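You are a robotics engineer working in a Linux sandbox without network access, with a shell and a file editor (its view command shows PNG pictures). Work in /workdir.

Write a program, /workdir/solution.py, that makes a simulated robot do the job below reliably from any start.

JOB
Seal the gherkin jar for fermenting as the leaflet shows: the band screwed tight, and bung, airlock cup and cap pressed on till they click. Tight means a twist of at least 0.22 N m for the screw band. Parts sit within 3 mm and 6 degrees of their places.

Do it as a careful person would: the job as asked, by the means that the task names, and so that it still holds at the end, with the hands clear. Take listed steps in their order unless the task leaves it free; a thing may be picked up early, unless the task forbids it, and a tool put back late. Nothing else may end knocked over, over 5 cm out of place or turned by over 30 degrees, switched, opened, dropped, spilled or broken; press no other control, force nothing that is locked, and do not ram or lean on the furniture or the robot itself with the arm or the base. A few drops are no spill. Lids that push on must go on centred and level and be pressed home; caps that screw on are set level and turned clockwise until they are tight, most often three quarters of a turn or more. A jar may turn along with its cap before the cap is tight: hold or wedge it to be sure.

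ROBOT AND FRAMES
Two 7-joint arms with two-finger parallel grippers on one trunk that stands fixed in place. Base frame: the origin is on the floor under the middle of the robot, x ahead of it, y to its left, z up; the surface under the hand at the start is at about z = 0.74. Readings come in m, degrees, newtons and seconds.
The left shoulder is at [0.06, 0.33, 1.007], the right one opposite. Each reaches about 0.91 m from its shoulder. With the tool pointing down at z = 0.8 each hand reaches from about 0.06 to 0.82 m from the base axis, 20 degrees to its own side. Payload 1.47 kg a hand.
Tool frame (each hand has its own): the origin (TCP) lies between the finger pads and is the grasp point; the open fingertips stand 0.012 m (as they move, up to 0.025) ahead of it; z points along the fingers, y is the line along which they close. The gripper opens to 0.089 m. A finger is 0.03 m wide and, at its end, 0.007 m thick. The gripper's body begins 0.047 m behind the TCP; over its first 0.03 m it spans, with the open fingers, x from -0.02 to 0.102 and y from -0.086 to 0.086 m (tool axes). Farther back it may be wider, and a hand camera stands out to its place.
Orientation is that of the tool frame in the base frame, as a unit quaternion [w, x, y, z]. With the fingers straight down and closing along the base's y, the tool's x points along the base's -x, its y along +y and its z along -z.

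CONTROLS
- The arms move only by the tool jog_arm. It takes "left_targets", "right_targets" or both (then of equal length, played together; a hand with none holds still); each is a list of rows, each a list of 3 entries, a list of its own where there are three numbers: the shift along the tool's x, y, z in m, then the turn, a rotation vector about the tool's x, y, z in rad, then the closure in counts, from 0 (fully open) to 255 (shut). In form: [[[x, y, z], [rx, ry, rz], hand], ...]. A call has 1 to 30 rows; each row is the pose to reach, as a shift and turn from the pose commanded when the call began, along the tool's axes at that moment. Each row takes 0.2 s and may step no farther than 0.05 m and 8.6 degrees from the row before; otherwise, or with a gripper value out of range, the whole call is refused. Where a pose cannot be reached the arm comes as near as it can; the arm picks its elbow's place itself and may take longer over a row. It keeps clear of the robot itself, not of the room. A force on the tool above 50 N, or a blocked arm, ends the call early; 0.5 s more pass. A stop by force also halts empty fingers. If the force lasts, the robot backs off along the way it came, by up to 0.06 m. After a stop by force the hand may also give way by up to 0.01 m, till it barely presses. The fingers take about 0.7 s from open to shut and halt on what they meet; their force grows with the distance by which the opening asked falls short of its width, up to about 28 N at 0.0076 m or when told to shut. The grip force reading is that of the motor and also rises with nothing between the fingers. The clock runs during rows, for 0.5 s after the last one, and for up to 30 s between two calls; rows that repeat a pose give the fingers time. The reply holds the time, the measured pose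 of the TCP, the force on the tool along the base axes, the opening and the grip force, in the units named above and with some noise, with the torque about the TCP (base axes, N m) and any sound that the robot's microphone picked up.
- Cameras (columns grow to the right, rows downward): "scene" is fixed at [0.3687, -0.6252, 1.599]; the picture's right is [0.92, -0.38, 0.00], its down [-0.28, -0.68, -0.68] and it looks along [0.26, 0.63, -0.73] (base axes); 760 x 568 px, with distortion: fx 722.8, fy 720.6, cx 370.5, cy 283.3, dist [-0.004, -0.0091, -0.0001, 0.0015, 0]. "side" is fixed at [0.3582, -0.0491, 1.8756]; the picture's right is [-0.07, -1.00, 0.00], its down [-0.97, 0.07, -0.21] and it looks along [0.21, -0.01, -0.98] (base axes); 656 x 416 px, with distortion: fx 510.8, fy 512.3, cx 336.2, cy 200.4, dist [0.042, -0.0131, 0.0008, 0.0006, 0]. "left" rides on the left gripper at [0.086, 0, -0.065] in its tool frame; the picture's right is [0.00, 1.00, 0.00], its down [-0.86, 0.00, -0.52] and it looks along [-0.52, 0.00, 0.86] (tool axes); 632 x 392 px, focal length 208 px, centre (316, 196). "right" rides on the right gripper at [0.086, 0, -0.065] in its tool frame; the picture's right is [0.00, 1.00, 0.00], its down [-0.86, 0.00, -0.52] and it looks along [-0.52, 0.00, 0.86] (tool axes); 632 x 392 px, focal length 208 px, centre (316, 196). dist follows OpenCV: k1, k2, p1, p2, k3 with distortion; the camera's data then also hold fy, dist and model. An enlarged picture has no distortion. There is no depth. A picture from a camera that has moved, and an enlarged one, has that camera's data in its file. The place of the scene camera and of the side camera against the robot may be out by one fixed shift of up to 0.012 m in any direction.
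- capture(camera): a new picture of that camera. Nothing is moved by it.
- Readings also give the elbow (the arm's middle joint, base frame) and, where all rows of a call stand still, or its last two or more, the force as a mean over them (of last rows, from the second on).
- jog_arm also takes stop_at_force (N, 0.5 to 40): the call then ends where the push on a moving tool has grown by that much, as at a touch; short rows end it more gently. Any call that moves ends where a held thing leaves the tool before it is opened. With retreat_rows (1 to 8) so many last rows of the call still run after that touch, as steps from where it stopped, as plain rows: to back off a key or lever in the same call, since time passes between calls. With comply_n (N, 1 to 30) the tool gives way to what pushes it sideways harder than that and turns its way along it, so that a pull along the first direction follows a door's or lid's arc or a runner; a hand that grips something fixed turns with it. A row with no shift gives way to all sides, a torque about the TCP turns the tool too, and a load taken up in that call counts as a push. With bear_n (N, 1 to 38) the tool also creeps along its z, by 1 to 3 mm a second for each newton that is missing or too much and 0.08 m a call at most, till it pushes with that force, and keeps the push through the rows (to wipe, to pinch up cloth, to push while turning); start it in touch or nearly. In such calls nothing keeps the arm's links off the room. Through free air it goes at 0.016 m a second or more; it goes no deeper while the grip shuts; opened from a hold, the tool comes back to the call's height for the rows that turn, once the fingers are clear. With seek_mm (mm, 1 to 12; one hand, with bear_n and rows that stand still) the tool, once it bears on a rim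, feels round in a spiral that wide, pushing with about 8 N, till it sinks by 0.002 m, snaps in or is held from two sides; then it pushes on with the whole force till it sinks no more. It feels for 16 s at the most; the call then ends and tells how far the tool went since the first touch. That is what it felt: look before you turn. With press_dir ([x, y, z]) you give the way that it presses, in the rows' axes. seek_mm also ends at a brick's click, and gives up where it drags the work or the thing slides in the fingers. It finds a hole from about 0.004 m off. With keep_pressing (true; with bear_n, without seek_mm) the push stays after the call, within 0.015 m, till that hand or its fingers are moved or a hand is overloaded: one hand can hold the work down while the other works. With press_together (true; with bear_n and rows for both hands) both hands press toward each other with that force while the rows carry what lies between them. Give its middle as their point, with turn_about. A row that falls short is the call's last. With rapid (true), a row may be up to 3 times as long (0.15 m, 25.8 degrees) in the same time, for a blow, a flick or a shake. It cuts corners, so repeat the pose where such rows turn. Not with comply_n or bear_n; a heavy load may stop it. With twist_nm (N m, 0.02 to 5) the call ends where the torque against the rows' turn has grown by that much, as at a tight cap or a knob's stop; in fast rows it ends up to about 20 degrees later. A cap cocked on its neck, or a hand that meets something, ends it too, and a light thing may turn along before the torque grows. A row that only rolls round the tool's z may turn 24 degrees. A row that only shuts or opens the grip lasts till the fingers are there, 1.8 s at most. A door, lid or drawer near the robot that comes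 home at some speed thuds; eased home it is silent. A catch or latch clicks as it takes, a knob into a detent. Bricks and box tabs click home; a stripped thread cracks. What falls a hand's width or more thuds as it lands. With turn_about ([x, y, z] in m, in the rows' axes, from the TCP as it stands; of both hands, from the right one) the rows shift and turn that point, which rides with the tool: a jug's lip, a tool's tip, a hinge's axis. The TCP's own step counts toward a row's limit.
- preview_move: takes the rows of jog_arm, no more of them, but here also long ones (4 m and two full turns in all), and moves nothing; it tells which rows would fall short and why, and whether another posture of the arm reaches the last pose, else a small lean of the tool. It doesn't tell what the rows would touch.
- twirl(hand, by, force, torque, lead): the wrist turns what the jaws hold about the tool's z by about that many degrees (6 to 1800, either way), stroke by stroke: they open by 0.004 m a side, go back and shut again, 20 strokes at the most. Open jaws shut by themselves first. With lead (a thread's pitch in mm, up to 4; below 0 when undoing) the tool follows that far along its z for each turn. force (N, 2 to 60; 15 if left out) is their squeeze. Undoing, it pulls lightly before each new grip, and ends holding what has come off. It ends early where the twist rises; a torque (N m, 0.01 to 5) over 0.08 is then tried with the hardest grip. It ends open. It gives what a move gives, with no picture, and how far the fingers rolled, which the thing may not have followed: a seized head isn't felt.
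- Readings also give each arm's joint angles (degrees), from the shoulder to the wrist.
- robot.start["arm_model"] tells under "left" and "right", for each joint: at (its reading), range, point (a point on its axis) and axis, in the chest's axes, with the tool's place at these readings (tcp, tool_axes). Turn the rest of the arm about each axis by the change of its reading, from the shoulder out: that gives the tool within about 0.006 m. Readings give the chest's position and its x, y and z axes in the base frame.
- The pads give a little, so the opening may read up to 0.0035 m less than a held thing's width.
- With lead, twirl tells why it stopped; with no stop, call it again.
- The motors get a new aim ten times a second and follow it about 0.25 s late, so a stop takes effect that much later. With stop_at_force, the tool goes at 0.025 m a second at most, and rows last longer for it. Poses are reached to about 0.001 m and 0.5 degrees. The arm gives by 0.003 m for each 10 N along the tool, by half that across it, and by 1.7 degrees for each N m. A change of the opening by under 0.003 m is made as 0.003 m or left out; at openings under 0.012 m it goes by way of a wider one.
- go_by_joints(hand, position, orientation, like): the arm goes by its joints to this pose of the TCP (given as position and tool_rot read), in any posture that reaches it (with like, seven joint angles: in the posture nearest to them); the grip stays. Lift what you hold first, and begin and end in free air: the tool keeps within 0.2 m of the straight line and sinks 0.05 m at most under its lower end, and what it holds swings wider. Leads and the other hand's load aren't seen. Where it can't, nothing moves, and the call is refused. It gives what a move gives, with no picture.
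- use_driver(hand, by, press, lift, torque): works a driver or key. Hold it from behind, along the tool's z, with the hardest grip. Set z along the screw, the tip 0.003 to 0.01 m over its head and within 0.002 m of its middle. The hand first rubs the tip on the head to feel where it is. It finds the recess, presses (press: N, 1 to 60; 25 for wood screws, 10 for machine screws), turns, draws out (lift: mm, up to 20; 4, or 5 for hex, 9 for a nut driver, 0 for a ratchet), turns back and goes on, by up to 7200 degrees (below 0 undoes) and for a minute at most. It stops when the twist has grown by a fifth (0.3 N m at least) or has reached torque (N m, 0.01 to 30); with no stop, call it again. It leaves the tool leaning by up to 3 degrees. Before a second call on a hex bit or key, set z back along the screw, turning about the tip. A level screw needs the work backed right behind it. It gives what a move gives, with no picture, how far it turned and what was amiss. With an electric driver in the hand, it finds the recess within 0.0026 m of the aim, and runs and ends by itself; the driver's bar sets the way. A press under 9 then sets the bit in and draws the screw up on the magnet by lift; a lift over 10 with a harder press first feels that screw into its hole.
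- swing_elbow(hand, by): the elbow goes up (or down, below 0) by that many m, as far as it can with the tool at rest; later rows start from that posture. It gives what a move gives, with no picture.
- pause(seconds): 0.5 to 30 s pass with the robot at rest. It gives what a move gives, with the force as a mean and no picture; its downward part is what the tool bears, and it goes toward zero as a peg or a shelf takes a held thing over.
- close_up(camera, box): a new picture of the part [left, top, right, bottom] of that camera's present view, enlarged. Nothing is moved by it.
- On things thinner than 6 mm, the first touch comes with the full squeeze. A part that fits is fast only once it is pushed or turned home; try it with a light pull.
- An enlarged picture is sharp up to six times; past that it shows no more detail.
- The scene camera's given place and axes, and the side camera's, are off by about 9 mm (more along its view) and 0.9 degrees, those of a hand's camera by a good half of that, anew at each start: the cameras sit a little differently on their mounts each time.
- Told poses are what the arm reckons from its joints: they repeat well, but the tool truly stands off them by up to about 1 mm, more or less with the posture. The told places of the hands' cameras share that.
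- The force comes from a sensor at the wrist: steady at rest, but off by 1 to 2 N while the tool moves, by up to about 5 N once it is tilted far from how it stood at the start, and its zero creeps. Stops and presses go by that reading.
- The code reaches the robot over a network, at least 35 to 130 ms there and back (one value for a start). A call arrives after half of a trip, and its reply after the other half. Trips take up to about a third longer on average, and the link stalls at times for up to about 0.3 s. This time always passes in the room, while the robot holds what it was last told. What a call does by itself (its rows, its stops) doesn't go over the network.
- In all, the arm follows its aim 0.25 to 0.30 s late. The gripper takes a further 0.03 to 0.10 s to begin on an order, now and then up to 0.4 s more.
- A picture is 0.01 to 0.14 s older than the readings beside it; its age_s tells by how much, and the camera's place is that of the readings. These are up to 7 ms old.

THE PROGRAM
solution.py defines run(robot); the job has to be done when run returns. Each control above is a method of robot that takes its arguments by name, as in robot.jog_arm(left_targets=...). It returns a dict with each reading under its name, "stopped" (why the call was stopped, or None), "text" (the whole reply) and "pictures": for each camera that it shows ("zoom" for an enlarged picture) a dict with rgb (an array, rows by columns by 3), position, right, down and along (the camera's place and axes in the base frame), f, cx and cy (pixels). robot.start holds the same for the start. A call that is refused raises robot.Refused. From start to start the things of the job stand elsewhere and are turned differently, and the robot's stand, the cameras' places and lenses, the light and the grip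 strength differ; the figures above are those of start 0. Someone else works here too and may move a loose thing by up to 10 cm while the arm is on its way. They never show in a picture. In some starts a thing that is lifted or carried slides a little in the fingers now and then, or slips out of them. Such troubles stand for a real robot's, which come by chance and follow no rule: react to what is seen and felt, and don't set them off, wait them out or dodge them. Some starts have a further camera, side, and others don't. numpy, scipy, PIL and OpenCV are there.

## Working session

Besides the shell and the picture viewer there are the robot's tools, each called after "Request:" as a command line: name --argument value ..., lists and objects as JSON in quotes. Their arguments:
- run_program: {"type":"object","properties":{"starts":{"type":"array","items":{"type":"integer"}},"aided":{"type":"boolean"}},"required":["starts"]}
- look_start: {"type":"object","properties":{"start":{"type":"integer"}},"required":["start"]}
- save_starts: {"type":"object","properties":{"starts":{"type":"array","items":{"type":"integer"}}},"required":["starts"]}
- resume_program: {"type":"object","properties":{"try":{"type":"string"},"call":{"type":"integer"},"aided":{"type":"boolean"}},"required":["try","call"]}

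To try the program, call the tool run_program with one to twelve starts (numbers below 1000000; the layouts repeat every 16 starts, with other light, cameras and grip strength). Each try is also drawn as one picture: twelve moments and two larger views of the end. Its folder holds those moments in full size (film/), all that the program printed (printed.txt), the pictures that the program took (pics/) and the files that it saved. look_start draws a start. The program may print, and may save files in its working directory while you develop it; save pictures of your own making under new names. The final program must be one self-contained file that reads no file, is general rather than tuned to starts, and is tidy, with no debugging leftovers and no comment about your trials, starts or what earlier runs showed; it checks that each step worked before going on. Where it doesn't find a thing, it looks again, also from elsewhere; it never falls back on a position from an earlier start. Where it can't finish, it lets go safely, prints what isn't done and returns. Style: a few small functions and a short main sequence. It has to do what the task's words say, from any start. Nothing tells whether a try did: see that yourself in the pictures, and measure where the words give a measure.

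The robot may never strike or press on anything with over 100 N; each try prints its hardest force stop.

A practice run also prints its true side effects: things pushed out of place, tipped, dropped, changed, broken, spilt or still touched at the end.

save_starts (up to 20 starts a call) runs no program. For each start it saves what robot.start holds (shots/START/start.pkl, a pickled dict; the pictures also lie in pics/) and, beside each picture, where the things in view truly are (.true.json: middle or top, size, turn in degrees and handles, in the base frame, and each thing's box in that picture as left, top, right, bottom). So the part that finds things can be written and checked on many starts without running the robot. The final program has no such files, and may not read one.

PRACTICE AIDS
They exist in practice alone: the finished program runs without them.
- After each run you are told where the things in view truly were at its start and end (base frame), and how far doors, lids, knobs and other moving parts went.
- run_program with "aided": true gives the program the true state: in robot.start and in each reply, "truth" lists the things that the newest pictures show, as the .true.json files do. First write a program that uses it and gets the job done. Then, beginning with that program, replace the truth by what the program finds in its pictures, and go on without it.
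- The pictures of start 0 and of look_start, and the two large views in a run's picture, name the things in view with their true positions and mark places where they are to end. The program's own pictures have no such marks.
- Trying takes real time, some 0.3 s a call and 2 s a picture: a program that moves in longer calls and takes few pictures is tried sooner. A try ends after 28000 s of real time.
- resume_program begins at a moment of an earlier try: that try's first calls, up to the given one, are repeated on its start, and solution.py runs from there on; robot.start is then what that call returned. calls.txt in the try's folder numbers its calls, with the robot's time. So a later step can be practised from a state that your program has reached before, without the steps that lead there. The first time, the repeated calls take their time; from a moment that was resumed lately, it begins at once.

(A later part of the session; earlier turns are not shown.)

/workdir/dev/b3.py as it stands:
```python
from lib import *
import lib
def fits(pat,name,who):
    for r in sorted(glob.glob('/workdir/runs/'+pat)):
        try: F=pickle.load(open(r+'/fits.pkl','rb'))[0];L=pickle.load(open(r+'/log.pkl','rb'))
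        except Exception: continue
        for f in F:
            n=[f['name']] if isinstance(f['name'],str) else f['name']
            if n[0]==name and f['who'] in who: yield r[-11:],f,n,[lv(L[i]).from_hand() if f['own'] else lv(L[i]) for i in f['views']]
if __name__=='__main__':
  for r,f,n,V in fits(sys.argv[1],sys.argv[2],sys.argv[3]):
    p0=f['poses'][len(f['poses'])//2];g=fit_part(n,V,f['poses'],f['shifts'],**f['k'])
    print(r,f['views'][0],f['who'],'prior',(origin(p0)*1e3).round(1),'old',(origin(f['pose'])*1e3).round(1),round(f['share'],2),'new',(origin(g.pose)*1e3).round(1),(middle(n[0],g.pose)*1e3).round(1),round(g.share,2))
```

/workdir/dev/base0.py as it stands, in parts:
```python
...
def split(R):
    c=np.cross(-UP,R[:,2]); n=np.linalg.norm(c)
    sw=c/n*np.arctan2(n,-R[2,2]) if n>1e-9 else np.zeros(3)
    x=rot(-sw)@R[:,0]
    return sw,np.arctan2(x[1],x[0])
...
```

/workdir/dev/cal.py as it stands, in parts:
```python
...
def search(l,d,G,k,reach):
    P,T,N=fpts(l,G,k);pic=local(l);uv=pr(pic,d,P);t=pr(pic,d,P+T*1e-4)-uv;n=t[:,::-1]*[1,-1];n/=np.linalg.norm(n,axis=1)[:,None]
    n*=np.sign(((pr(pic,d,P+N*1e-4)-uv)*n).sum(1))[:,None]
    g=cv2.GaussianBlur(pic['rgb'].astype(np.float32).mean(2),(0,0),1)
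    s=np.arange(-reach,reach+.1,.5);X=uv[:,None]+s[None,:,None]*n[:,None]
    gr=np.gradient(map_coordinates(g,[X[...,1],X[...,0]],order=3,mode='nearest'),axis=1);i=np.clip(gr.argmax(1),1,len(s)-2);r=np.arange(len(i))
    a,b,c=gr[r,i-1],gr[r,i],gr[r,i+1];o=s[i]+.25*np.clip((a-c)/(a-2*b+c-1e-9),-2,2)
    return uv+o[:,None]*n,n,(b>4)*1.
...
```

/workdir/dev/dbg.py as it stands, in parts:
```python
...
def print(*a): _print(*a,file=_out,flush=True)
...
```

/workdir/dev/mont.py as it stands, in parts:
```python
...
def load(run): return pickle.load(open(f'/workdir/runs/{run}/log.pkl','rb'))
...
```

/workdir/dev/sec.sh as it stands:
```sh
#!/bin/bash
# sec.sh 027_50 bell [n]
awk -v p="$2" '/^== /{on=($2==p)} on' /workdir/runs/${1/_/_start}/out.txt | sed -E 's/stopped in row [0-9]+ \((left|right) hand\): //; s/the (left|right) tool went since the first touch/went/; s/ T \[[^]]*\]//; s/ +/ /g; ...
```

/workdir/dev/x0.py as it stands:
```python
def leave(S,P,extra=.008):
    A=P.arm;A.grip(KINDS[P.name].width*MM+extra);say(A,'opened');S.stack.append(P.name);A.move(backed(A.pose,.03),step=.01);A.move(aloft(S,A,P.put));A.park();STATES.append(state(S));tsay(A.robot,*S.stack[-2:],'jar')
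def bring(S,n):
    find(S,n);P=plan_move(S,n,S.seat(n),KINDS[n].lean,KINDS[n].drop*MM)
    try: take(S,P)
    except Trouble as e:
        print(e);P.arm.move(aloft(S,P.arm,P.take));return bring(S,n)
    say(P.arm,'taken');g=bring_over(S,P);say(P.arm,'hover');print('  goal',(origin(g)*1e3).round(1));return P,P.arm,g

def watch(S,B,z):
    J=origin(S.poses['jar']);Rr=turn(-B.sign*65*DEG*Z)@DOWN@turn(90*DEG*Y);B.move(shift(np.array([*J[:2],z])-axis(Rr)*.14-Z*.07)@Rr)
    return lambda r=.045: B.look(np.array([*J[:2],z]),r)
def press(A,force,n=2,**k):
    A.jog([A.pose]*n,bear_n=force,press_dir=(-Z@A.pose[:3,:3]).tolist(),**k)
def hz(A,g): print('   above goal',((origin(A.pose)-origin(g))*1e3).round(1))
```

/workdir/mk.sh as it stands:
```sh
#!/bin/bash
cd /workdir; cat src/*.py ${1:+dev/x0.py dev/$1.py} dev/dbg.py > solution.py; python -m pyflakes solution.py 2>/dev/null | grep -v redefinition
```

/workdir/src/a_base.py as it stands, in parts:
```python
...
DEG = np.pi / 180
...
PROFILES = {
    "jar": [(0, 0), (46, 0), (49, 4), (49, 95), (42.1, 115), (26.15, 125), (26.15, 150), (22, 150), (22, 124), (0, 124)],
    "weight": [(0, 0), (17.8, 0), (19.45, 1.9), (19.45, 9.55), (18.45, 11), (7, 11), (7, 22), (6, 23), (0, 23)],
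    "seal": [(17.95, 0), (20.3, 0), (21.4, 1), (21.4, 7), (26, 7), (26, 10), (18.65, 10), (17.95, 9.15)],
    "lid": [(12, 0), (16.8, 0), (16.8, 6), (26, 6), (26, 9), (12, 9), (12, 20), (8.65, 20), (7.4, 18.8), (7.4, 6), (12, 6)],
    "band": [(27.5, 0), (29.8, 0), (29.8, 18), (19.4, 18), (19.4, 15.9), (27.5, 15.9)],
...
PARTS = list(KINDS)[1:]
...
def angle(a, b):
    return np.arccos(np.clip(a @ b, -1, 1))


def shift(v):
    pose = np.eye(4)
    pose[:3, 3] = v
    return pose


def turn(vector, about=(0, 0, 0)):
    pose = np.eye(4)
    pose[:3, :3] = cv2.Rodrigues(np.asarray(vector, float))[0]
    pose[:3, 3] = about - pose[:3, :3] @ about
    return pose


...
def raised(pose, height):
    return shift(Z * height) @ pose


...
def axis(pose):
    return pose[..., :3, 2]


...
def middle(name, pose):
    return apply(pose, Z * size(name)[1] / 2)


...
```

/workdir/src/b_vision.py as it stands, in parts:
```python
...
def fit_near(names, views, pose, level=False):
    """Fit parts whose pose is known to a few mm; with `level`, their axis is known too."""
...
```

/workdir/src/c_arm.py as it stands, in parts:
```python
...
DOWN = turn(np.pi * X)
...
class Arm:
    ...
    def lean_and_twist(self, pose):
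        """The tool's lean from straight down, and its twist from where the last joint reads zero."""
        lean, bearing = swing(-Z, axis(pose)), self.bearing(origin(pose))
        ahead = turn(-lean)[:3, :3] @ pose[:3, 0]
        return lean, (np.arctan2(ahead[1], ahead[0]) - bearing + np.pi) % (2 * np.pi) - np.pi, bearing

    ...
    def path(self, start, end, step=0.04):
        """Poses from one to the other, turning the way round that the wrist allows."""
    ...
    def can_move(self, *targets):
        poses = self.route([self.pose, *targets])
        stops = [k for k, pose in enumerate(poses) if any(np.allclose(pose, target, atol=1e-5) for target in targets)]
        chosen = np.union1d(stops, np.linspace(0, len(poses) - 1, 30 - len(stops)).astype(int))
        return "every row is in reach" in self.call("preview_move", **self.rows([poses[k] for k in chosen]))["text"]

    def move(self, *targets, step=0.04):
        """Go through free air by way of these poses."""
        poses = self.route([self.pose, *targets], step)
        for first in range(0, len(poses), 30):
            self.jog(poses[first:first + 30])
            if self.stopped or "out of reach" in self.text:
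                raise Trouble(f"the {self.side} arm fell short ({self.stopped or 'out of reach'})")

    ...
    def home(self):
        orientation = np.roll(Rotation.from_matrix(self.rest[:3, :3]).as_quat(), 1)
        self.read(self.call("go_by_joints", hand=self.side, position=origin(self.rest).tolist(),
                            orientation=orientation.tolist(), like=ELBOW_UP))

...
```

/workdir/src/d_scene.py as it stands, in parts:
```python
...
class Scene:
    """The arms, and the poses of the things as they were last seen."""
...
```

```bash
cd /workdir && for s in 48 51 52 56; do echo "-- $s"; grep -E -B3 "isn't where" runs/027_start$s/out.txt | sed -E 's/ T \[[^]]*\]//; s/ +/ /g; s/ [0-9.]+s$//' | grep -E "sight|TRUE" | cut -c1-140 | head -7; done; dev/sec.sh 027_51 weight 8; dev/sec.sh 027_56 weight 9
```

```text
-- 48
 #46 sight seal [521.3 159.2 757.8] d [-6.3 -3.1 -1.3] tilt 5.9 da 6.4 sh 0.23
 TRUE [('seal', [0.602, 0.218, 0.759], -169.0, 0), ('jar', [0.593, 0.056, 0.829], 86.0, 0)]
 #110 sight bung [576.9 45.4 912. ] d [-6. -6. -9.] tilt 0.0 da 0.0 sh 0.00
 TRUE [('cup', [0.583, 0.049, 1.012], 141.0, 1), ('jar', [0.583, 0.051, 0.829], 81.0, 0)]
-- 51
 #36 sight jar [596.7 -73.8 820.4] d [ 4.4 -5. -8.6] tilt 1.3 da 1.3 sh 0.23
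 TRUE [('weight', [0.447, 0.006, 0.751], 169.0, 0), ('jar', [0.614, -0.084, 0.829], -33.0, 0)]
-- 52
 #86 sight cup [725.7 23.3 775.8] d [-4.1 -1.7 7.3] tilt 94.4 da 4.1 sh 0.14
 TRUE [('cup', [0.678, 0.061, 0.771], 85.0, 90), ('jar', [0.563, 0.016, 0.829], -83.0, 0)]
 #103 sight bung [555. 9.8 912. ] d [-6. -6. -9.] tilt 0.0 da 0.0 sh 0.00
 TRUE [('cup', [0.563, 0.016, 1.013], 141.0, 0), ('jar', [0.563, 0.016, 0.829], -83.0, 0)]
 #112 sight bung [555.2 10.3 912. ] d [-6. -6. -9.] tilt 0.0 da 0.0 sh 0.00
 TRUE [('cup', [0.562, 0.018, 1.015], 139.0, 0), ('jar', [0.563, 0.016, 0.829], -83.0, 0)]
 #121 sight bung [555.1 10. 912. ] d [-6. -6. -9.] tilt 0.0 da 0.0 sh 0.00
-- 56
 #79 sight bung [588.1 128.4 912. ] d [-6. -6. -9.] tilt 0.0 da 0.0 sh 0.00
 TRUE [('cup', [0.595, 0.133, 1.012], 169.0, 0), ('jar', [0.593, 0.135, 0.829], -162.0, 0)]
 #88 sight bung [587.6 129. 912. ] d [-6. -6. -9.] tilt 0.0 da 0.0 sh 0.00
 TRUE [('cup', [0.595, 0.134, 1.012], 170.0, 1), ('jar', [0.593, 0.135, 0.829], -162.0, 0)]
 #94 sight cup [767. 82.8 779.9] d [-6.6 1.5 8.4] tilt 90.5 da 3.7 sh 0.24
 TRUE [('cup', [0.724, 0.067, 0.771], -95.0, 90), ('jar', [0.593, 0.135, 0.829], -162.0, 0)]
== weight state 0 t 129.5
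PLAN jar [ 0.592 -0.069 0.754] left pitch 40 hold [-92.6 -0. 122.3] lean/twist [(26, 3), (40, -3)]
 #34 sight jar [766.9 51.3 825.3] d [-1.1 0.8 1.7] tilt 15.6 da 0.1 sh 0.75
151 grip l [781.4 54.1 902.8] F [-0.8 0. 0.3] gap 0.0521 27.9 []
 #36 sight jar [596.7 -73.8 820.4] d [ 4.4 -5. -8.6] tilt 1.3 da 1.3 sh 0.23
 TRUE [('weight', [0.447, 0.006, 0.751], 169.0, 0), ('jar', [0.614, -0.084, 0.829], -33.0, 0)]
weight: the jar isn't where it should be
 #38 find jar [602.6 -76.7 843.3] d [ 6.2 -5.4 1.8] tilt 3.3 da 2.3 sh 0.25
== weight state 0 t 114.6
PLAN jar [0.592 0.131 0.754] left pitch 10 hold [-23.3 -0. 153.2] lean/twist [(10, 5), (10, 0)]
 #32 sight jar [759.5 272.8 829.4] d [-0.2 -0. -0.1] tilt 0.1 da 0.1 sh 0.72
136 grip l [755.3 273. 909.1] F [-0.3 -1.8 0. ] gap 0.0521 27.7 []
 #34 sight jar [593.7 130.9 829.7] d [ 1.6 -0.5 0.7] tilt 0.0 da 0.0 sh 0.73
PLAN weight [0.594 0.131 0.878] left pitch 0 hold [ 0. -0. 42.3] lean/twist [(48, 3), (0, 0)]
 #36 sight weight [520.4 396.4 760.5] d [-0.8 -0. 0.8] tilt 47.2 da 0.6 sh 0.96
176 grip l [497. 396.5 781.5] F [ 0. 0.1 -0.1] gap 0.0141 20.2 []
 #38 check_hold weight [ 0.5 0. 31. ] d [0.5 0. 0.2] tilt 180.0 da 0.0 sh 0.93
```

```bash
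cd /workdir && dev/sec.sh 027_52 cup 22 | tail -9; grep -c preview runs/027_start52/calls.txt; python - <<'E'
import pickle,numpy as np
L=pickle.load(open('/workdir/runs/027_start52/log.pkl','rb'))
for i in (102,103,104): print(L[i]['tag'],L[i]['side'],L[i]['hand'][:3,3].round(3))
E
grep -n -B3 -A3 preview runs/027_start52/calls.txt | sed -n '/ 7[0-9][0-9]\./p' | cut -c1-250 | head -20
```

```text
 #103 sight bung [555. 9.8 912. ] d [-6. -6. -9.] tilt 0.0 da 0.0 sh 0.00
 TRUE [('cup', [0.563, 0.016, 1.013], 141.0, 0), ('jar', [0.563, 0.016, 0.829], -83.0, 0)]
cup: the bung isn't where it should be
740 touch<set_down left 7.8 l [701.2 58.4 793.4] F [-0.1 0.1 -0.2] gap 0.0332 27.8 ['touch']
 #105 find jar [561.6 17.4 827.9] d [ 0.6 1.6 -1.1] tilt 0.9 da 0.9 sh 0.79
 #107 find cup [675.8 60.6 769.8] d [ 0.1 -0. -2.6] tilt 90.2 da 0.1 sh 0.72
== cup state 7 t 758.5
PLAN cup [0.561 0.016 0.915] left pitch 90 hold [-65.5 -0. 20.1] lean/twist [(0, 18), (90, 2)]
 #109 sight cup [677. 60.5 769.4] d [ 1.2 -0.1 -0.5] tilt 90.2 da 0.3 sh 0.71
40
check_h cup 0.77 left [0.702 0.058 0.836]
sight bung 0.00 left [0.632 0.078 1.037]
sight bung 0.00 left [ 0.542 -0.077  1.038]
479-479 700.6 s jog_arm
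480-480 704.2 s jog_arm
481:481 704.4 s preview_move
482-482 706.2 s jog_arm
483-483 706.2 s close_up
484-484 708.5 s jog_arm
495-495 723.3 s jog_arm
496-496 726.7 s jog_arm
497-497 727.5 s jog_arm
498:498 727.6 s preview_move
499-499 729.0 s jog_arm
500-500 729.1 s close_up
501-501 731.0 s jog_arm
518-518 756.9 s close_up
519-519 758.5 s jog_arm
520-520 758.6 s close_up
521:521 759.4 s preview_move
522-522 760.5 s jog_arm
523-523 763.6 s jog_arm
524:524 763.7 s preview_move
```

```bash
cd /workdir && cat > dev/aims.py <<'E'
import re,glob,sys,numpy as np,collections
O=collections.defaultdict(list)
for r in sorted(glob.glob('/workdir/runs/'+sys.argv[1]+'*')):
    n=None
    for l in open(r+'/out.txt'):
        if l.startswith('== '): n=l.split()[1]
        m=re.search(r'(\w+)<(\w+) left (\S+) . \[(.*?)\]',l)
        if m:
            p=np.array(m[4].split(),float)
            if m[2]=='lower_in':
                if m[1]=='touch': O[n].append(f'|{r.split("start")[1]}:{m[3]}')
                else: O[n].append('>(%.1f,%.1f,%.0f)'%tuple(p-q))
            if m[2]=='press_home' and m[1]=='touch': O[n+' press'].append('%.1f'%(float(m[3])-5))
            if m[2]=='press_home' and m[1]=='press' and 'held thing' not in l: O[n+' press'][-1]+='>%.1f'%float(m[3])+'!'*('snap' in l)
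            q=p
        if ' tight ' in l: O['tight'].append(l.split('T [')[1].split(']')[0].split()[-1])
for k,v in O.items(): print(k,' '.join(v).replace(' >','>'))
E
python dev/aims.py 027
```

```text
weight |48:2.4 |49:2.3 |50:2.8 |51:2.4 |52:0.7 |53:2.3 |54:2.4 |55:2.4 |56:2.5 |58:2.4 |59:2.0 |60:2.2
seal |48:3.2 |49:3.9 |50:4.0 |51:3.4 |53:2.7 |54:3.0 |55:2.7 |56:3.9 |58:3.9 |59:3.2 |60:2.4
seal press 5.0>-5.6 6.0>-6.5 5.6>-6.1 5.6>-6.6 2.2>-4.3 5.0>-5.6 5.4>-5.6 5.1>-5.6 6.0>-6.6 6.0>-6.7 5.8>-6.6 3.8>-4.6
lid |48:6.5>(-8.6,-1.8,-5) |49:5.9>(-6.4,0.2,-4) |50:6.0>(-3.5,4.7,-6) |51:5.7>(-11.0,-0.1,-5) |52:4.1>(3.2,4.7,-6) |53:1.8 |54:2.0 |55:1.6 |56:1.8 |58:1.8 |59:5.5>(-8.3,0.6,-5) |60:1.4
band |48:8.0 |49:7.8 |50:8.5 |51:8.7 |52:8.2 |53:10.5>(-3.7,3.7,-3) |54:8.3 |55:7.9 |56:8.3 |58:8.2 |59:7.7 |60:14.5>(-6.3,3.9,-7)
tight 0.38 0.53 0.35 0.49 0.5 0.54 0.45 0.38 0.43 0.49 0.46 0.48
bung |48:11.3>(-7.2,-0.5,-5) |49:10.4>(-1.1,4.1,-3) |50:10.6>(-0.6,4.4,-3) |51:9.7>(-1.2,3.5,-4) |52:8.5>(-3.0,2.4,-4) |53:10.4>(-1.5,3.2,-5) |54:11.9>(-4.9,-1.8,-5) |55:10.2>(-2.7,1.2,-5) |56:10.8>(-1.1,4.0,-4) |58:10.5>(-4.7,2.8,-4) |59:10.5>(-1.5,2.5,-3) |60:10.2>(-4.5,-0.2,-4)
bung press 4.1>-4.6! 7.1>-7.7! 5.0>-5.2! 3.9>-4.5! 2.4>-4.4! 3.4>-3.5! 3.7>-3.9! 3.6>-3.9! 3.2>-3.5! 3.4>-3.4! 5.4>-6.0! 3.5>-4.8!
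cup |48:3.4 |49:10.6>(-0.4,-0.1,-8) |50:3.8 |51:15.2>(-1.8,-0.7,-13) |53:3.9 |54:4.3 |55:15.6>(-0.2,-0.4,-12) |56:15.6>(-1.3,-0.4,-13) |59:14.7>(0.1,0.2,-12) |60:15.6>(-2.0,0.3,-13)
cup press 1.0>-1.8! 0.9>-1.5! 1.1>-2.0! 1.1>-2.0! 1.0>-1.8! 1.3>-1.7! 0.3>-0.7 0.2>-0.8 1.0>-1.9! 0.0>-0.6 -0.1>-0.9 1.0>-1.4! 1.1>-2.1! -0.2>-0.9 0.5>-1.8!
cap |48:3.6 |49:11.7>(-1.8,-0.9,-9) |51:12.0>(-1.0,-1.1,-9) |53:11.4>(-0.9,-1.9,-8) |54:12.5>(-1.8,0.1,-10) |55:11.2>(-2.7,3.3,-8)
cap press 1.1>-2.0! 1.2>-2.0! 1.2>-1.9! 1.3>-1.5! 1.3>-2.2! 2.4>-3.2!
bell |49:1.6 |50:23.2 |50:23.3 |50:23.4 |50:23.7 |50:23.9 |50:23.9 |50:23.7 |50:23.6 |50:23.6 |50:23.4 |50:23.7 |50:23.0 |50:23.5 |50:23.7 |50:23.2 |54:2.1 |55:0.5 |56:23.5 |56:26.5 |56:23.2 |56:23.6 |56:23.5 |56:23.4 |56:23.5 |56:23.2 |56:23.2 |56:26.4 |56:23.7 |56:23.4 |56:23.4 |56:23.4 |56:23.4 |56:23.5 |56:23.5 |56:23.4 |59:23.1 |59:23.0 |59:22.9 |59:23.0 |59:23.2 |59:22.7 |59:22.9 |59:23.1 |59:22.9 |59:23.2 |59:23.0 |59:23.2 |59:22.8 |59:23.0 |59:23.1 |59:22.7 |59:23.1 |59:23.4 |60:23.0 |60:23.0 |60:23.2
```

```bash
cd /workdir && for s in 55 53 48; do echo -- $s; grep -B1 TRUE runs/027_start$s/out.txt | grep -E "sight (lid|band|bung|cup|cap|bell)|'(lid|bung|cup|cap|bell)', \[\S+ \S+ 0.9" | sed -E 's/ +/ /g; s/ [0-9.]+s$//; s/ da .*//' | cut -c1-130; done; dev/sec.sh 027_55 cap 14
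```

```text
-- 55
 #83 sight lid [615.1 65.8 912. ] d [ 0.1 -0.7 1. ] tilt 0.5
 TRUE [('lid', [0.615, 0.067, 0.911], -145.0, 0), ('jar', [0.615, 0.066, 0.829], -90.0, 0)]
 #91 sight band [615.5 65.1 903.9] d [ 0.4 -1.2 0.9] tilt 0.6
 #99 sight bung [614.8 65.4 922.6] d [ 2.6 -2.6 1.6] tilt 2.2
 TRUE [('bung', [0.614, 0.067, 0.921], 153.0, 1), ('jar', [0.615, 0.067, 0.829], -90.0, 0)]
 TRUE [('cup', [0.613, 0.067, 0.956], -151.0, 1), ('jar', [0.614, 0.067, 0.829], -90.0, 0)]
 TRUE [('cup', [0.613, 0.067, 0.956], -150.0, 1), ('jar', [0.614, 0.067, 0.829], -90.0, 0)]
 #115 sight cup [612.5 65.7 956.8] d [-1.3 -1.2 0.8] tilt 0.7
 TRUE [('cup', [0.613, 0.067, 0.956], -150.0, 1), ('jar', [0.614, 0.067, 0.829], -90.0, 0)]
 #184 sight bell [612.6 65.9 970.4] d [-0.2 -0.5 1.4] tilt 0.5
 TRUE [('bell', [0.612, 0.067, 0.969], -166.0, 1), ('jar', [0.614, 0.067, 0.829], -90.0, 0)]
 #192 sight cap [610.7 69.3 993.8] d [-1.1 -1.3 0.8] tilt 3.4
 TRUE [('cap', [0.611, 0.07, 0.993], 86.0, 3), ('jar', [0.614, 0.067, 0.829], -90.0, 0)]
-- 53
 #60 sight lid [599. -70.7 911.5] d [ 0.9 -0.5 0.5] tilt 1.0
 TRUE [('lid', [0.598, -0.071, 0.911], -136.0, 0), ('jar', [0.598, -0.07, 0.829], 49.0, 0)]
 #68 sight band [594.8 -66.3 903.3] d [-0.6 0.1 0.3] tilt 0.2
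 #76 sight bung [592.6 -60.2 921.3] d [-0. 0.1 0.3] tilt 0.8
 TRUE [('bung', [0.593, -0.061, 0.921], 12.0, 0), ('jar', [0.593, -0.06, 0.829], 50.0, 0)]
 #84 sight cup [592.4 -60.8 955.9] d [-1.6 0. -0.1] tilt 0.3
 TRUE [('cup', [0.593, -0.061, 0.956], 152.0, 0), ('jar', [0.593, -0.06, 0.829], 50.0, 0)]
 #92 sight bell [592. -60.2 970.1] d [-0.6 0.1 1.1] tilt 0.3
 TRUE [('bell', [0.592, -0.061, 0.969], -164.0, 0), ('jar', [0.593, -0.06, 0.829], 50.0, 0)]
 #100 sight cap [591.3 -61.2 993.8] d [-1.7 0.8 0.8] tilt 1.3
 TRUE [('cap', [0.592, -0.062, 0.993], 88.0, 1), ('jar', [0.593, -0.06, 0.829], 50.0, 0)]
-- 48
 #74 sight lid [585.3 53. 911.6] d [ 0.9 -0.2 0.6] tilt 1.1
 TRUE [('lid', [0.585, 0.053, 0.911], 44.0, 0), ('jar', [0.586, 0.053, 0.829], 84.0, 0)]
 #97 sight band [585.6 52.4 902.8] d [ 0.6 -0.3 -0.2] tilt 0.1
 #105 sight bung [582.9 51.4 921.3] d [3.8 0.5 0.3] tilt 0.6
 TRUE [('bung', [0.582, 0.051, 0.921], 47.0, 0), ('jar', [0.583, 0.051, 0.829], 81.0, 0)]
 #110 sight bung [576.9 45.4 912. ] d [-6. -6. -9.] tilt 0.0
 #122 sight cup [582.6 51.4 956.4] d [0.4 0.1 0.4] tilt 0.5
 TRUE [('cup', [0.582, 0.052, 0.956], 139.0, 1), ('jar', [0.583, 0.051, 0.829], 81.0, 0)]
 #130 sight bell [581.6 55.1 969.4] d [-0.8 2.7 0.4] tilt 0.6
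 TRUE [('bell', [0.581, 0.055, 0.969], 91.0, 0), ('jar', [0.583, 0.051, 0.829], 81.0, 0)]
 #138 sight cap [582.5 51.1 993.9] d [-0.1 0.5 0.9] tilt 0.9
 TRUE [('cap', [0.582, 0.051, 0.993], 160.0, 0), ('jar', [0.583, 0.051, 0.829], 81.0, 0)]
== cap state 16 t 1474.6
PLAN cap [0.613 0.066 0.986] right pitch 10 hold [-0.5 0. 25.8] lean/twist [(21, -69), (10, 4)]
 #186 sight cap [ 620.1 -255.2 756.7] d [-1.1 -2.9 -1.7] tilt 30.7 da 2.3 sh 0.96
1495 grip r [ 618.2 -262.2 774.1] F [-1. -0.7 0.7] gap 0.0404 27.1 []
 #188 check_hold cap [-0.4 0. 19.5] d [-1.1 0. 0.6] tilt 170.0 da 0.0 sh 0.96
 #189 sight cup [613.8 66.1 956.3] d [ 0.9 -0.3 0.3] tilt 0.7 da 0.7 sh 0.64
 #191 check_hold cap [-0.4 0. 19.6] d [0. 0. 0.1] tilt 170.4 da 0.4 sh 0.99
1517 touch<lower_in left 11.2 r [ 611.2 64.7 1021.5] F [-1.1 -0.6 0.3] gap 0.0404 27.3 ['touch']
1534 press<lower_in left -8.2 r [ 608.5 68. 1013.3] F [-1.7 -3.4 9.6] gap 0.0404 27.6 ['went: [-0.0009, 0.005, -0.0004]']
1556 touch<press_home left 7.4 l [ 612.6 70.1 1027.7] F [ 1.3 0.2 -1.1] gap 0.0148 0.0 ['touch']
1559 press<press_home left -3.2 l [ 608.3 68.7 1024.5] F [ 2.8 -3.9 36.8] gap 0.012 2.8 ['heard: snap']
1561 press<press_home left 1.8 l [ 611. 69.6 1026.3] F [ 1.5 0.2 -1.4] gap 0.014 0.0 ['the held thing left the tool']
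 #192 sight cap [610.7 69.3 993.8] d [-1.1 -1.3 0.8] tilt 3.4 da 3.4 sh 0.96
 TRUE [('cap', [0.611, 0.07, 0.993], 86.0, 3), ('jar', [0.614, 0.067, 0.829], -90.0, 0)]
```

View /workdir/runs/027_start55/film.png

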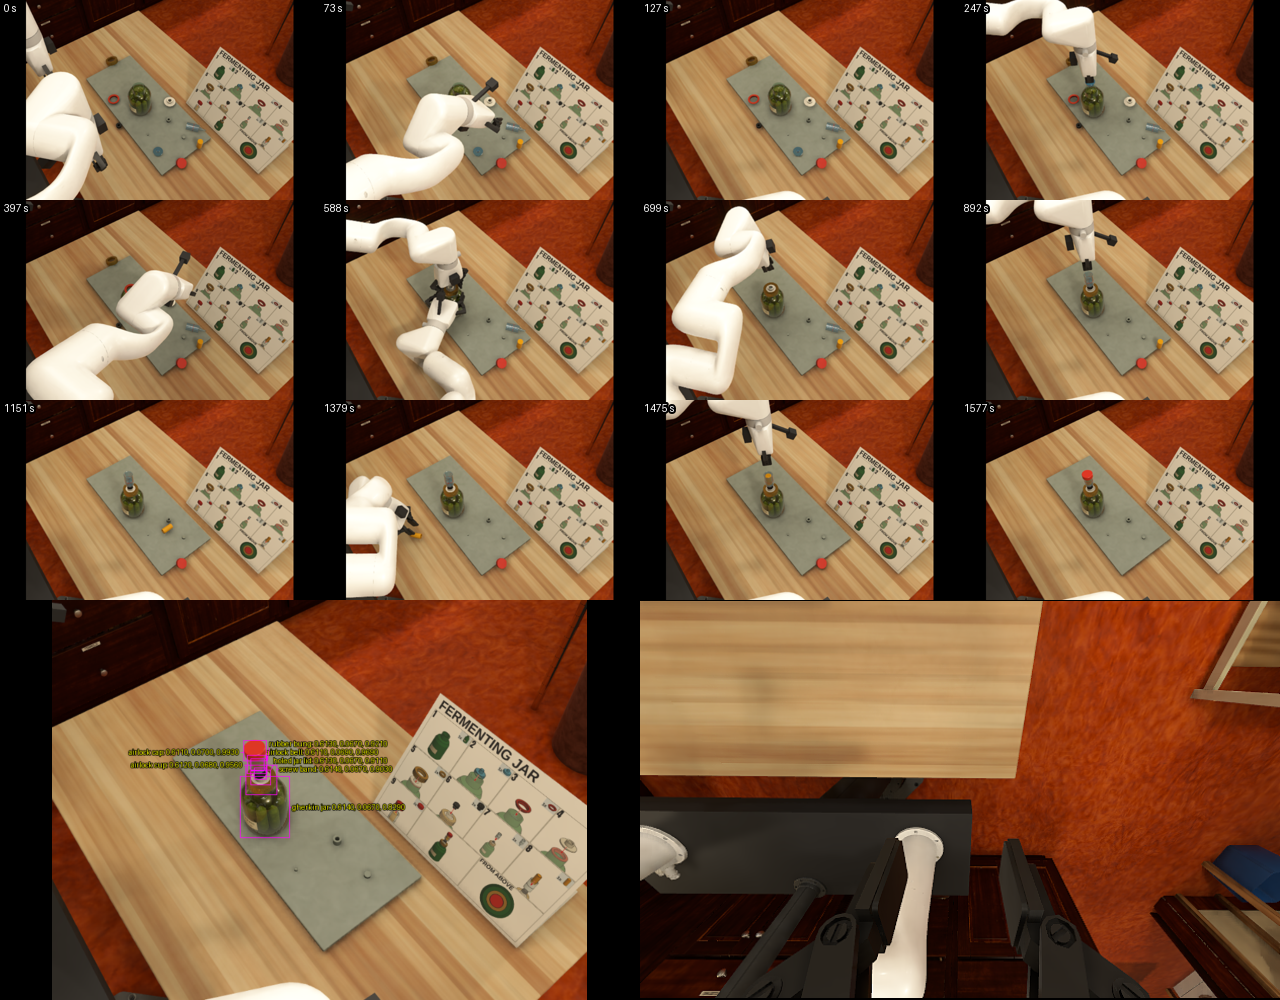

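```bash
cd /workdir && cat > dev/x4.py <<'E'
def run(robot):
    S=Scene(robot)
    print([j['range'] for j in robot.start['arm_model']['left']['joints']] if 'joints' in robot.start['arm_model']['left'] else robot.start['arm_model']['left'])
    for a in S.arms: a.home()
    for a in S.arms:
      for x,z in ((.4,.86),(.45,.86),(.4,.95),(.45,1.05)):
        print(a.side,x,z,'  '.join(f'b{b}l{l}:'+''.join('.Y'[a.can_move(raised(h,.1)@shift(-.08*Z),h@shift(-.08*Z),h)] for h in [shift([x,0,z])@turn(-a.sign*b*DEG*Z)@DOWN@turn(l*DEG*Y)@turn(a.sign*r*DEG*Z) for r in (-90,0,90)]) for b in (70,90,105) for l in (70,90,100)))
    for a in S.arms:
        h=shift([.4,a.sign*.05,.86])@turn(-a.sign*90*DEG*Z)@DOWN@turn(90*DEG*Y)
        a.move(raised(h,.1),h);print(a.reply[a.side+'_joint angles'],a.reply[a.side+'_elbow'],a.lean_and_twist(h))
E
./mk.sh x4
```

```text
(no output)
```

Request:
run_program --starts '[57]' --aided true

```text
start 57: the program ran to its end; ended at 36 s after 222 calls; force stops 0; side effects: none; picture: runs/028_start57/film.png
truly, at the start (base frame, m): gherkin jar middle [0.682, -0.017, 0.829], turned 167.0 degrees; pickle weight middle [0.513, 0.271, 0.759], turned -65.0 degrees; rubber jar seal middle [0.492, 0.171, 0.745], turned -108.0 degrees; holed jar lid middle [0.801, -0.032, 0.757], turned -117.0 degrees; airlock bell middle [0.736, -0.304, 0.777], turned -107.0 degrees; screw band middle [0.794, 0.212, 0.76], turned 16.0 degrees; rubber bung middle [0.534, -0.372, 0.75], turned -29.0 degrees; airlock cup middle [0.669, 0.154, 0.771], turned -38.0 degrees; airlock cap middle [0.499, -0.254, 0.747], turned -28.0 degrees; pickling board middle [0.657, -0.027, 0.755], turned -90.0 degrees
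truly, at the end (base frame, m): gherkin jar middle [0.682, -0.017, 0.829], turned 167.0 degrees; pickle weight middle [0.513, 0.271, 0.759], turned -65.0 degrees; rubber jar seal middle [0.492, 0.171, 0.745], turned -108.0 degrees; holed jar lid middle [0.801, -0.032, 0.757], turned -117.0 degrees; airlock bell middle [0.736, -0.304, 0.777], turned -107.0 degrees; screw band middle [0.794, 0.212, 0.76], turned 16.0 degrees; rubber bung middle [0.534, -0.372, 0.75], turned -29.0 degrees; airlock cup middle [0.669, 0.154, 0.771], turned -38.0 degrees; airlock cap middle [0.499, -0.254, 0.747], turned -28.0 degrees; pickling board middle [0.657, -0.027, 0.755], turned -90.0 degrees
```

```bash
cd /workdir && cat runs/028*/out.txt | cut -c1-400
```

```text
{'at': [35.83, -13.37, 1.72, 112.11, 0.4, 81.2, -142.52], 'range': [[-175.0, 175.0], [-116.0, 118.0], [-175.0, 175.0], [-3.0, 181.0], [-175.0, 175.0], [-95.0, 178.0], [-175.0, 175.0]], 'point': [[0.06, 0.33, 0.0], [0.06, 0.33, 0.0], [0.0051, 0.3697, 0.2851], [0.0455, 0.3385, 0.2972], [0.3233, 0.1251, 0.3217], [0.3233, 0.1251, 0.3217], [0.3837, 0.0788, 0.2248]], 'axis': [[0.0, 0.0, -1.0], [0.5854, 
right 0.4 0.86 b70l70:YYY  b70l90:YYY  b70l100:YY.  b90l70:YYY  b90l90:YYY  b90l100:YY.  b105l70:YYY  b105l90:YYY  b105l100:YYY
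right 0.45 0.86 b70l70:YYY  b70l90:YYY  b70l100:YY.  b90l70:YYY  b90l90:YYY  b90l100:YY.  b105l70:YYY  b105l90:YYY  b105l100:YYY
right 0.4 0.95 b70l70:YYY  b70l90:YYY  b70l100:YYY  b90l70:YYY  b90l90:YYY  b90l100:YYY  b105l70:YYY  b105l90:YYY  b105l100:YYY
right 0.45 1.05 b70l70:YYY  b70l90:YYY  b70l100:YYY  b90l70:YYY  b90l90:YYY  b90l100:YYY  b105l70:YYY  b105l90:YYY  b105l100:YYY
left 0.4 0.86 b70l70:YYY  b70l90:YYY  b70l100:YYY  b90l70:YYY  b90l90:YYY  b90l100:YY.  b105l70:YYY  b105l90:YYY  b105l100:YYY
left 0.45 0.86 b70l70:YYY  b70l90:YYY  b70l100:YY.  b90l70:YYY  b90l90:YYY  b90l100:YY.  b105l70:YYY  b105l90:YYY  b105l100:YYY
left 0.4 0.95 b70l70:YYY  b70l90:YYY  b70l100:YYY  b90l70:YYY  b90l90:YYY  b90l100:YYY  b105l70:YYY  b105l90:YYY  b105l100:YYY
left 0.45 1.05 b70l70:YYY  b70l90:YYY  b70l100:YYY  b90l70:YYY  b90l90:YYY  b90l100:YYY  b105l70:YYY  b105l90:YYY  b105l100:YYY
[41.5, 30.8, -35.6, 142.4, 103.5, 104.6, -165.1] [0.2201, -0.2289, 1.2371] (array([ 1.5708, -0.    ,  0.    ]), np.float64(0.8818719385800353), np.float64(0.6889243882148615))
[41.8, 30.6, -35.8, 142.4, 103.6, 104.8, -164.5] [0.2191, 0.229, 1.238] (array([-1.5708, -0.    ,  0.    ]), np.float64(-0.8818719385800349), np.float64(-0.6889243882148615))
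```

```bash
cd /workdir && cat > /tmp/v.py <<'E'
import sys;sys.path.insert(0,'/workdir/dev')
from b3 import *
from multiprocessing import Pool
PROFILES['bell']=[(9.4,0),(11,0),(11,44.75),(10,46),(0,46),(0,43),(8.4,43),(8.4,1)]
def job(pat):
  o={}
  for nm in PARTS:
    for r,f,n,V in fits(pat,nm,'sight,find,inspect'):
        p=f['pose']
        if p[2,3]>.83 or f['share']<.5: continue
        a=fit_near(n,V,p);b=fit_near(n,V,turn(np.pi*p[:3,0],middle(nm,p))@p)
        o.setdefault((nm,f['who']=='sight'),[]).append((a.score/max(b.score,.1),f"{r[-2:]}#{f['views'][0]}t{angle(axis(p),Z)/DEG:.0f}:{a.score:.0f}/{b.score:.0f}"))
  return o
O={}
for o in Pool(2).imap(job,[r.split('/')[-1] for r in glob.glob('/workdir/runs/027*')]):
    for k in o: O.setdefault(k,[]).extend(o[k])
for k in sorted(O): print(k,len(O[k]),' '.join(x[1] for x in (sorted(O[k])[:5] if k[0]!='bell' else sorted(O[k],key=lambda x:x[1]))))
E
time python /tmp/v.py
```

```text
('band', False) 16 58#72t0:205/28 48#89t0:224/26 54#28t0:220/18 49#28t0:216/16 48#30t0:227/13
('band', True) 16 60#97t0:269/101 56#60t22:238/85 49#62t0:271/94 59#62t27:266/87 58#69t21:263/85
('bell', False) 40 48#20t1:42/31 49#18t0:42/34 50#102t0:36/76 50#118t0:37/75 50#134t0:32/73 50#150t2:35/75 50#166t0:36/75 50#18t0:28/21 50#97t90:60/72 51#18t0:37/26 52#26t0:27/17 53#18t0:35/23 54#18t1:37/27 55#130t85:65/44 55#136t89:65/42 55#141t88:80/57 55#156t88:57/40 55#171t89:50/49 55#176t0:41/20 55#18t180:20/30 56#119t90:64/60 56#124t1:34/79 56#140t2:34/80 56#156t2:32/77 56#172t1:32/65 56#188t2:31/78 56#18t180:26/32 56#204t0:33/77 58#18t6:39/32 59#109t0:33/71 59#125t0:35/76 59#141t0:33/73 59#157t0:34/75 59#173t2:33/74 59#18t89:56/65 59#93t0:35/76 60#124t91:61/58 60#129t1:32/72 60#145t2:34/74 60#18t86:60/66
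('bell', True) 38 48#124t1:64/52 49#86t0:63/69 50#104t0:53/102 50#120t0:55/103 50#136t0:52/101 50#152t0:54/102 50#168t1:54/103 50#84t0:58/56 50#99t90:46/105 51#108t1:60/70 53#86t0:63/61 54#99t1:64/60 55#117t180:45/56 55#132t90:63/73 55#138t90:66/63 55#143t90:61/60 55#158t90:60/56 55#173t90:60/65 55#178t0:63/63 56#116t179:61/66 56#121t90:50/105 56#126t2:50/101 56#142t0:56/102 56#158t0:55/101 56#174t0:55/102 56#190t1:48/102 56#206t0:55/104 59#111t0:55/103 59#127t0:55/103 59#143t0:54/102 59#159t0:55/103 59#175t0:56/104 59#90t87:47/102 59#95t0:56/104 60#121t90:58/101 60#126t90:54/105 60#131t0:54/103 60#147t0:56/103
('bung', False) 12 54#20t1:124/29 48#22t1:139/32 51#20t1:132/30 56#20t1:135/30 52#28t0:127/27
('bung', True) 12 51#92t0:144/96 48#99t0:144/90 49#70t0:156/93 50#68t0:151/90 56#68t0:147/87
('cap', False) 12 51#16t1:112/54 55#16t29:105/49 52#24t1:109/49 59#16t1:121/50 58#16t0:141/56
('cap', True) 6 51#116t0:153/141 49#94t1:169/131 48#132t28:153/93 55#186t31:173/102 53#94t0:162/88
('cup', False) 26 58#100t93:67/1 50#22t89:41/-6 55#22t90:44/-12 53#22t90:47/-17 49#22t90:49/-25
('cup', True) 18 50#76t89:30/26 56#108t89:34/25 60#113t90:57/40 53#78t89:43/29 55#101t89:42/27
('lid', False) 17 55#67t176:68/163 55#30t177:76/181 55#59t177:76/175 55#63t176:79/183 55#75t1:126/65
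('lid', True) 13 52#62t1:230/177 50#52t1:219/167 58#61t1:215/158 48#68t1:226/161 59#54t0:251/172
('seal', False) 14 56#26t33:216/42 60#26t0:197/26 49#26t1:203/22 51#66t1:235/22 51#26t1:221/19
('seal', True) 13 48#60t1:251/101 60#59t0:281/110 56#44t33:258/97 59#46t0:280/103 51#68t1:258/94
('weight', False) 16 51#48t1:135/64 55#39t1:108/51 52#32t1:80/37 51#24t0:142/65 50#24t1:130/59
('weight', True) 15 58#40t0:199/122 58#45t0:202/120 50#36t1:203/119 60#51t0:204/119 55#36t1:191/111
real	1m29.443s
user	2m49.478s
sys	0m3.248s
```

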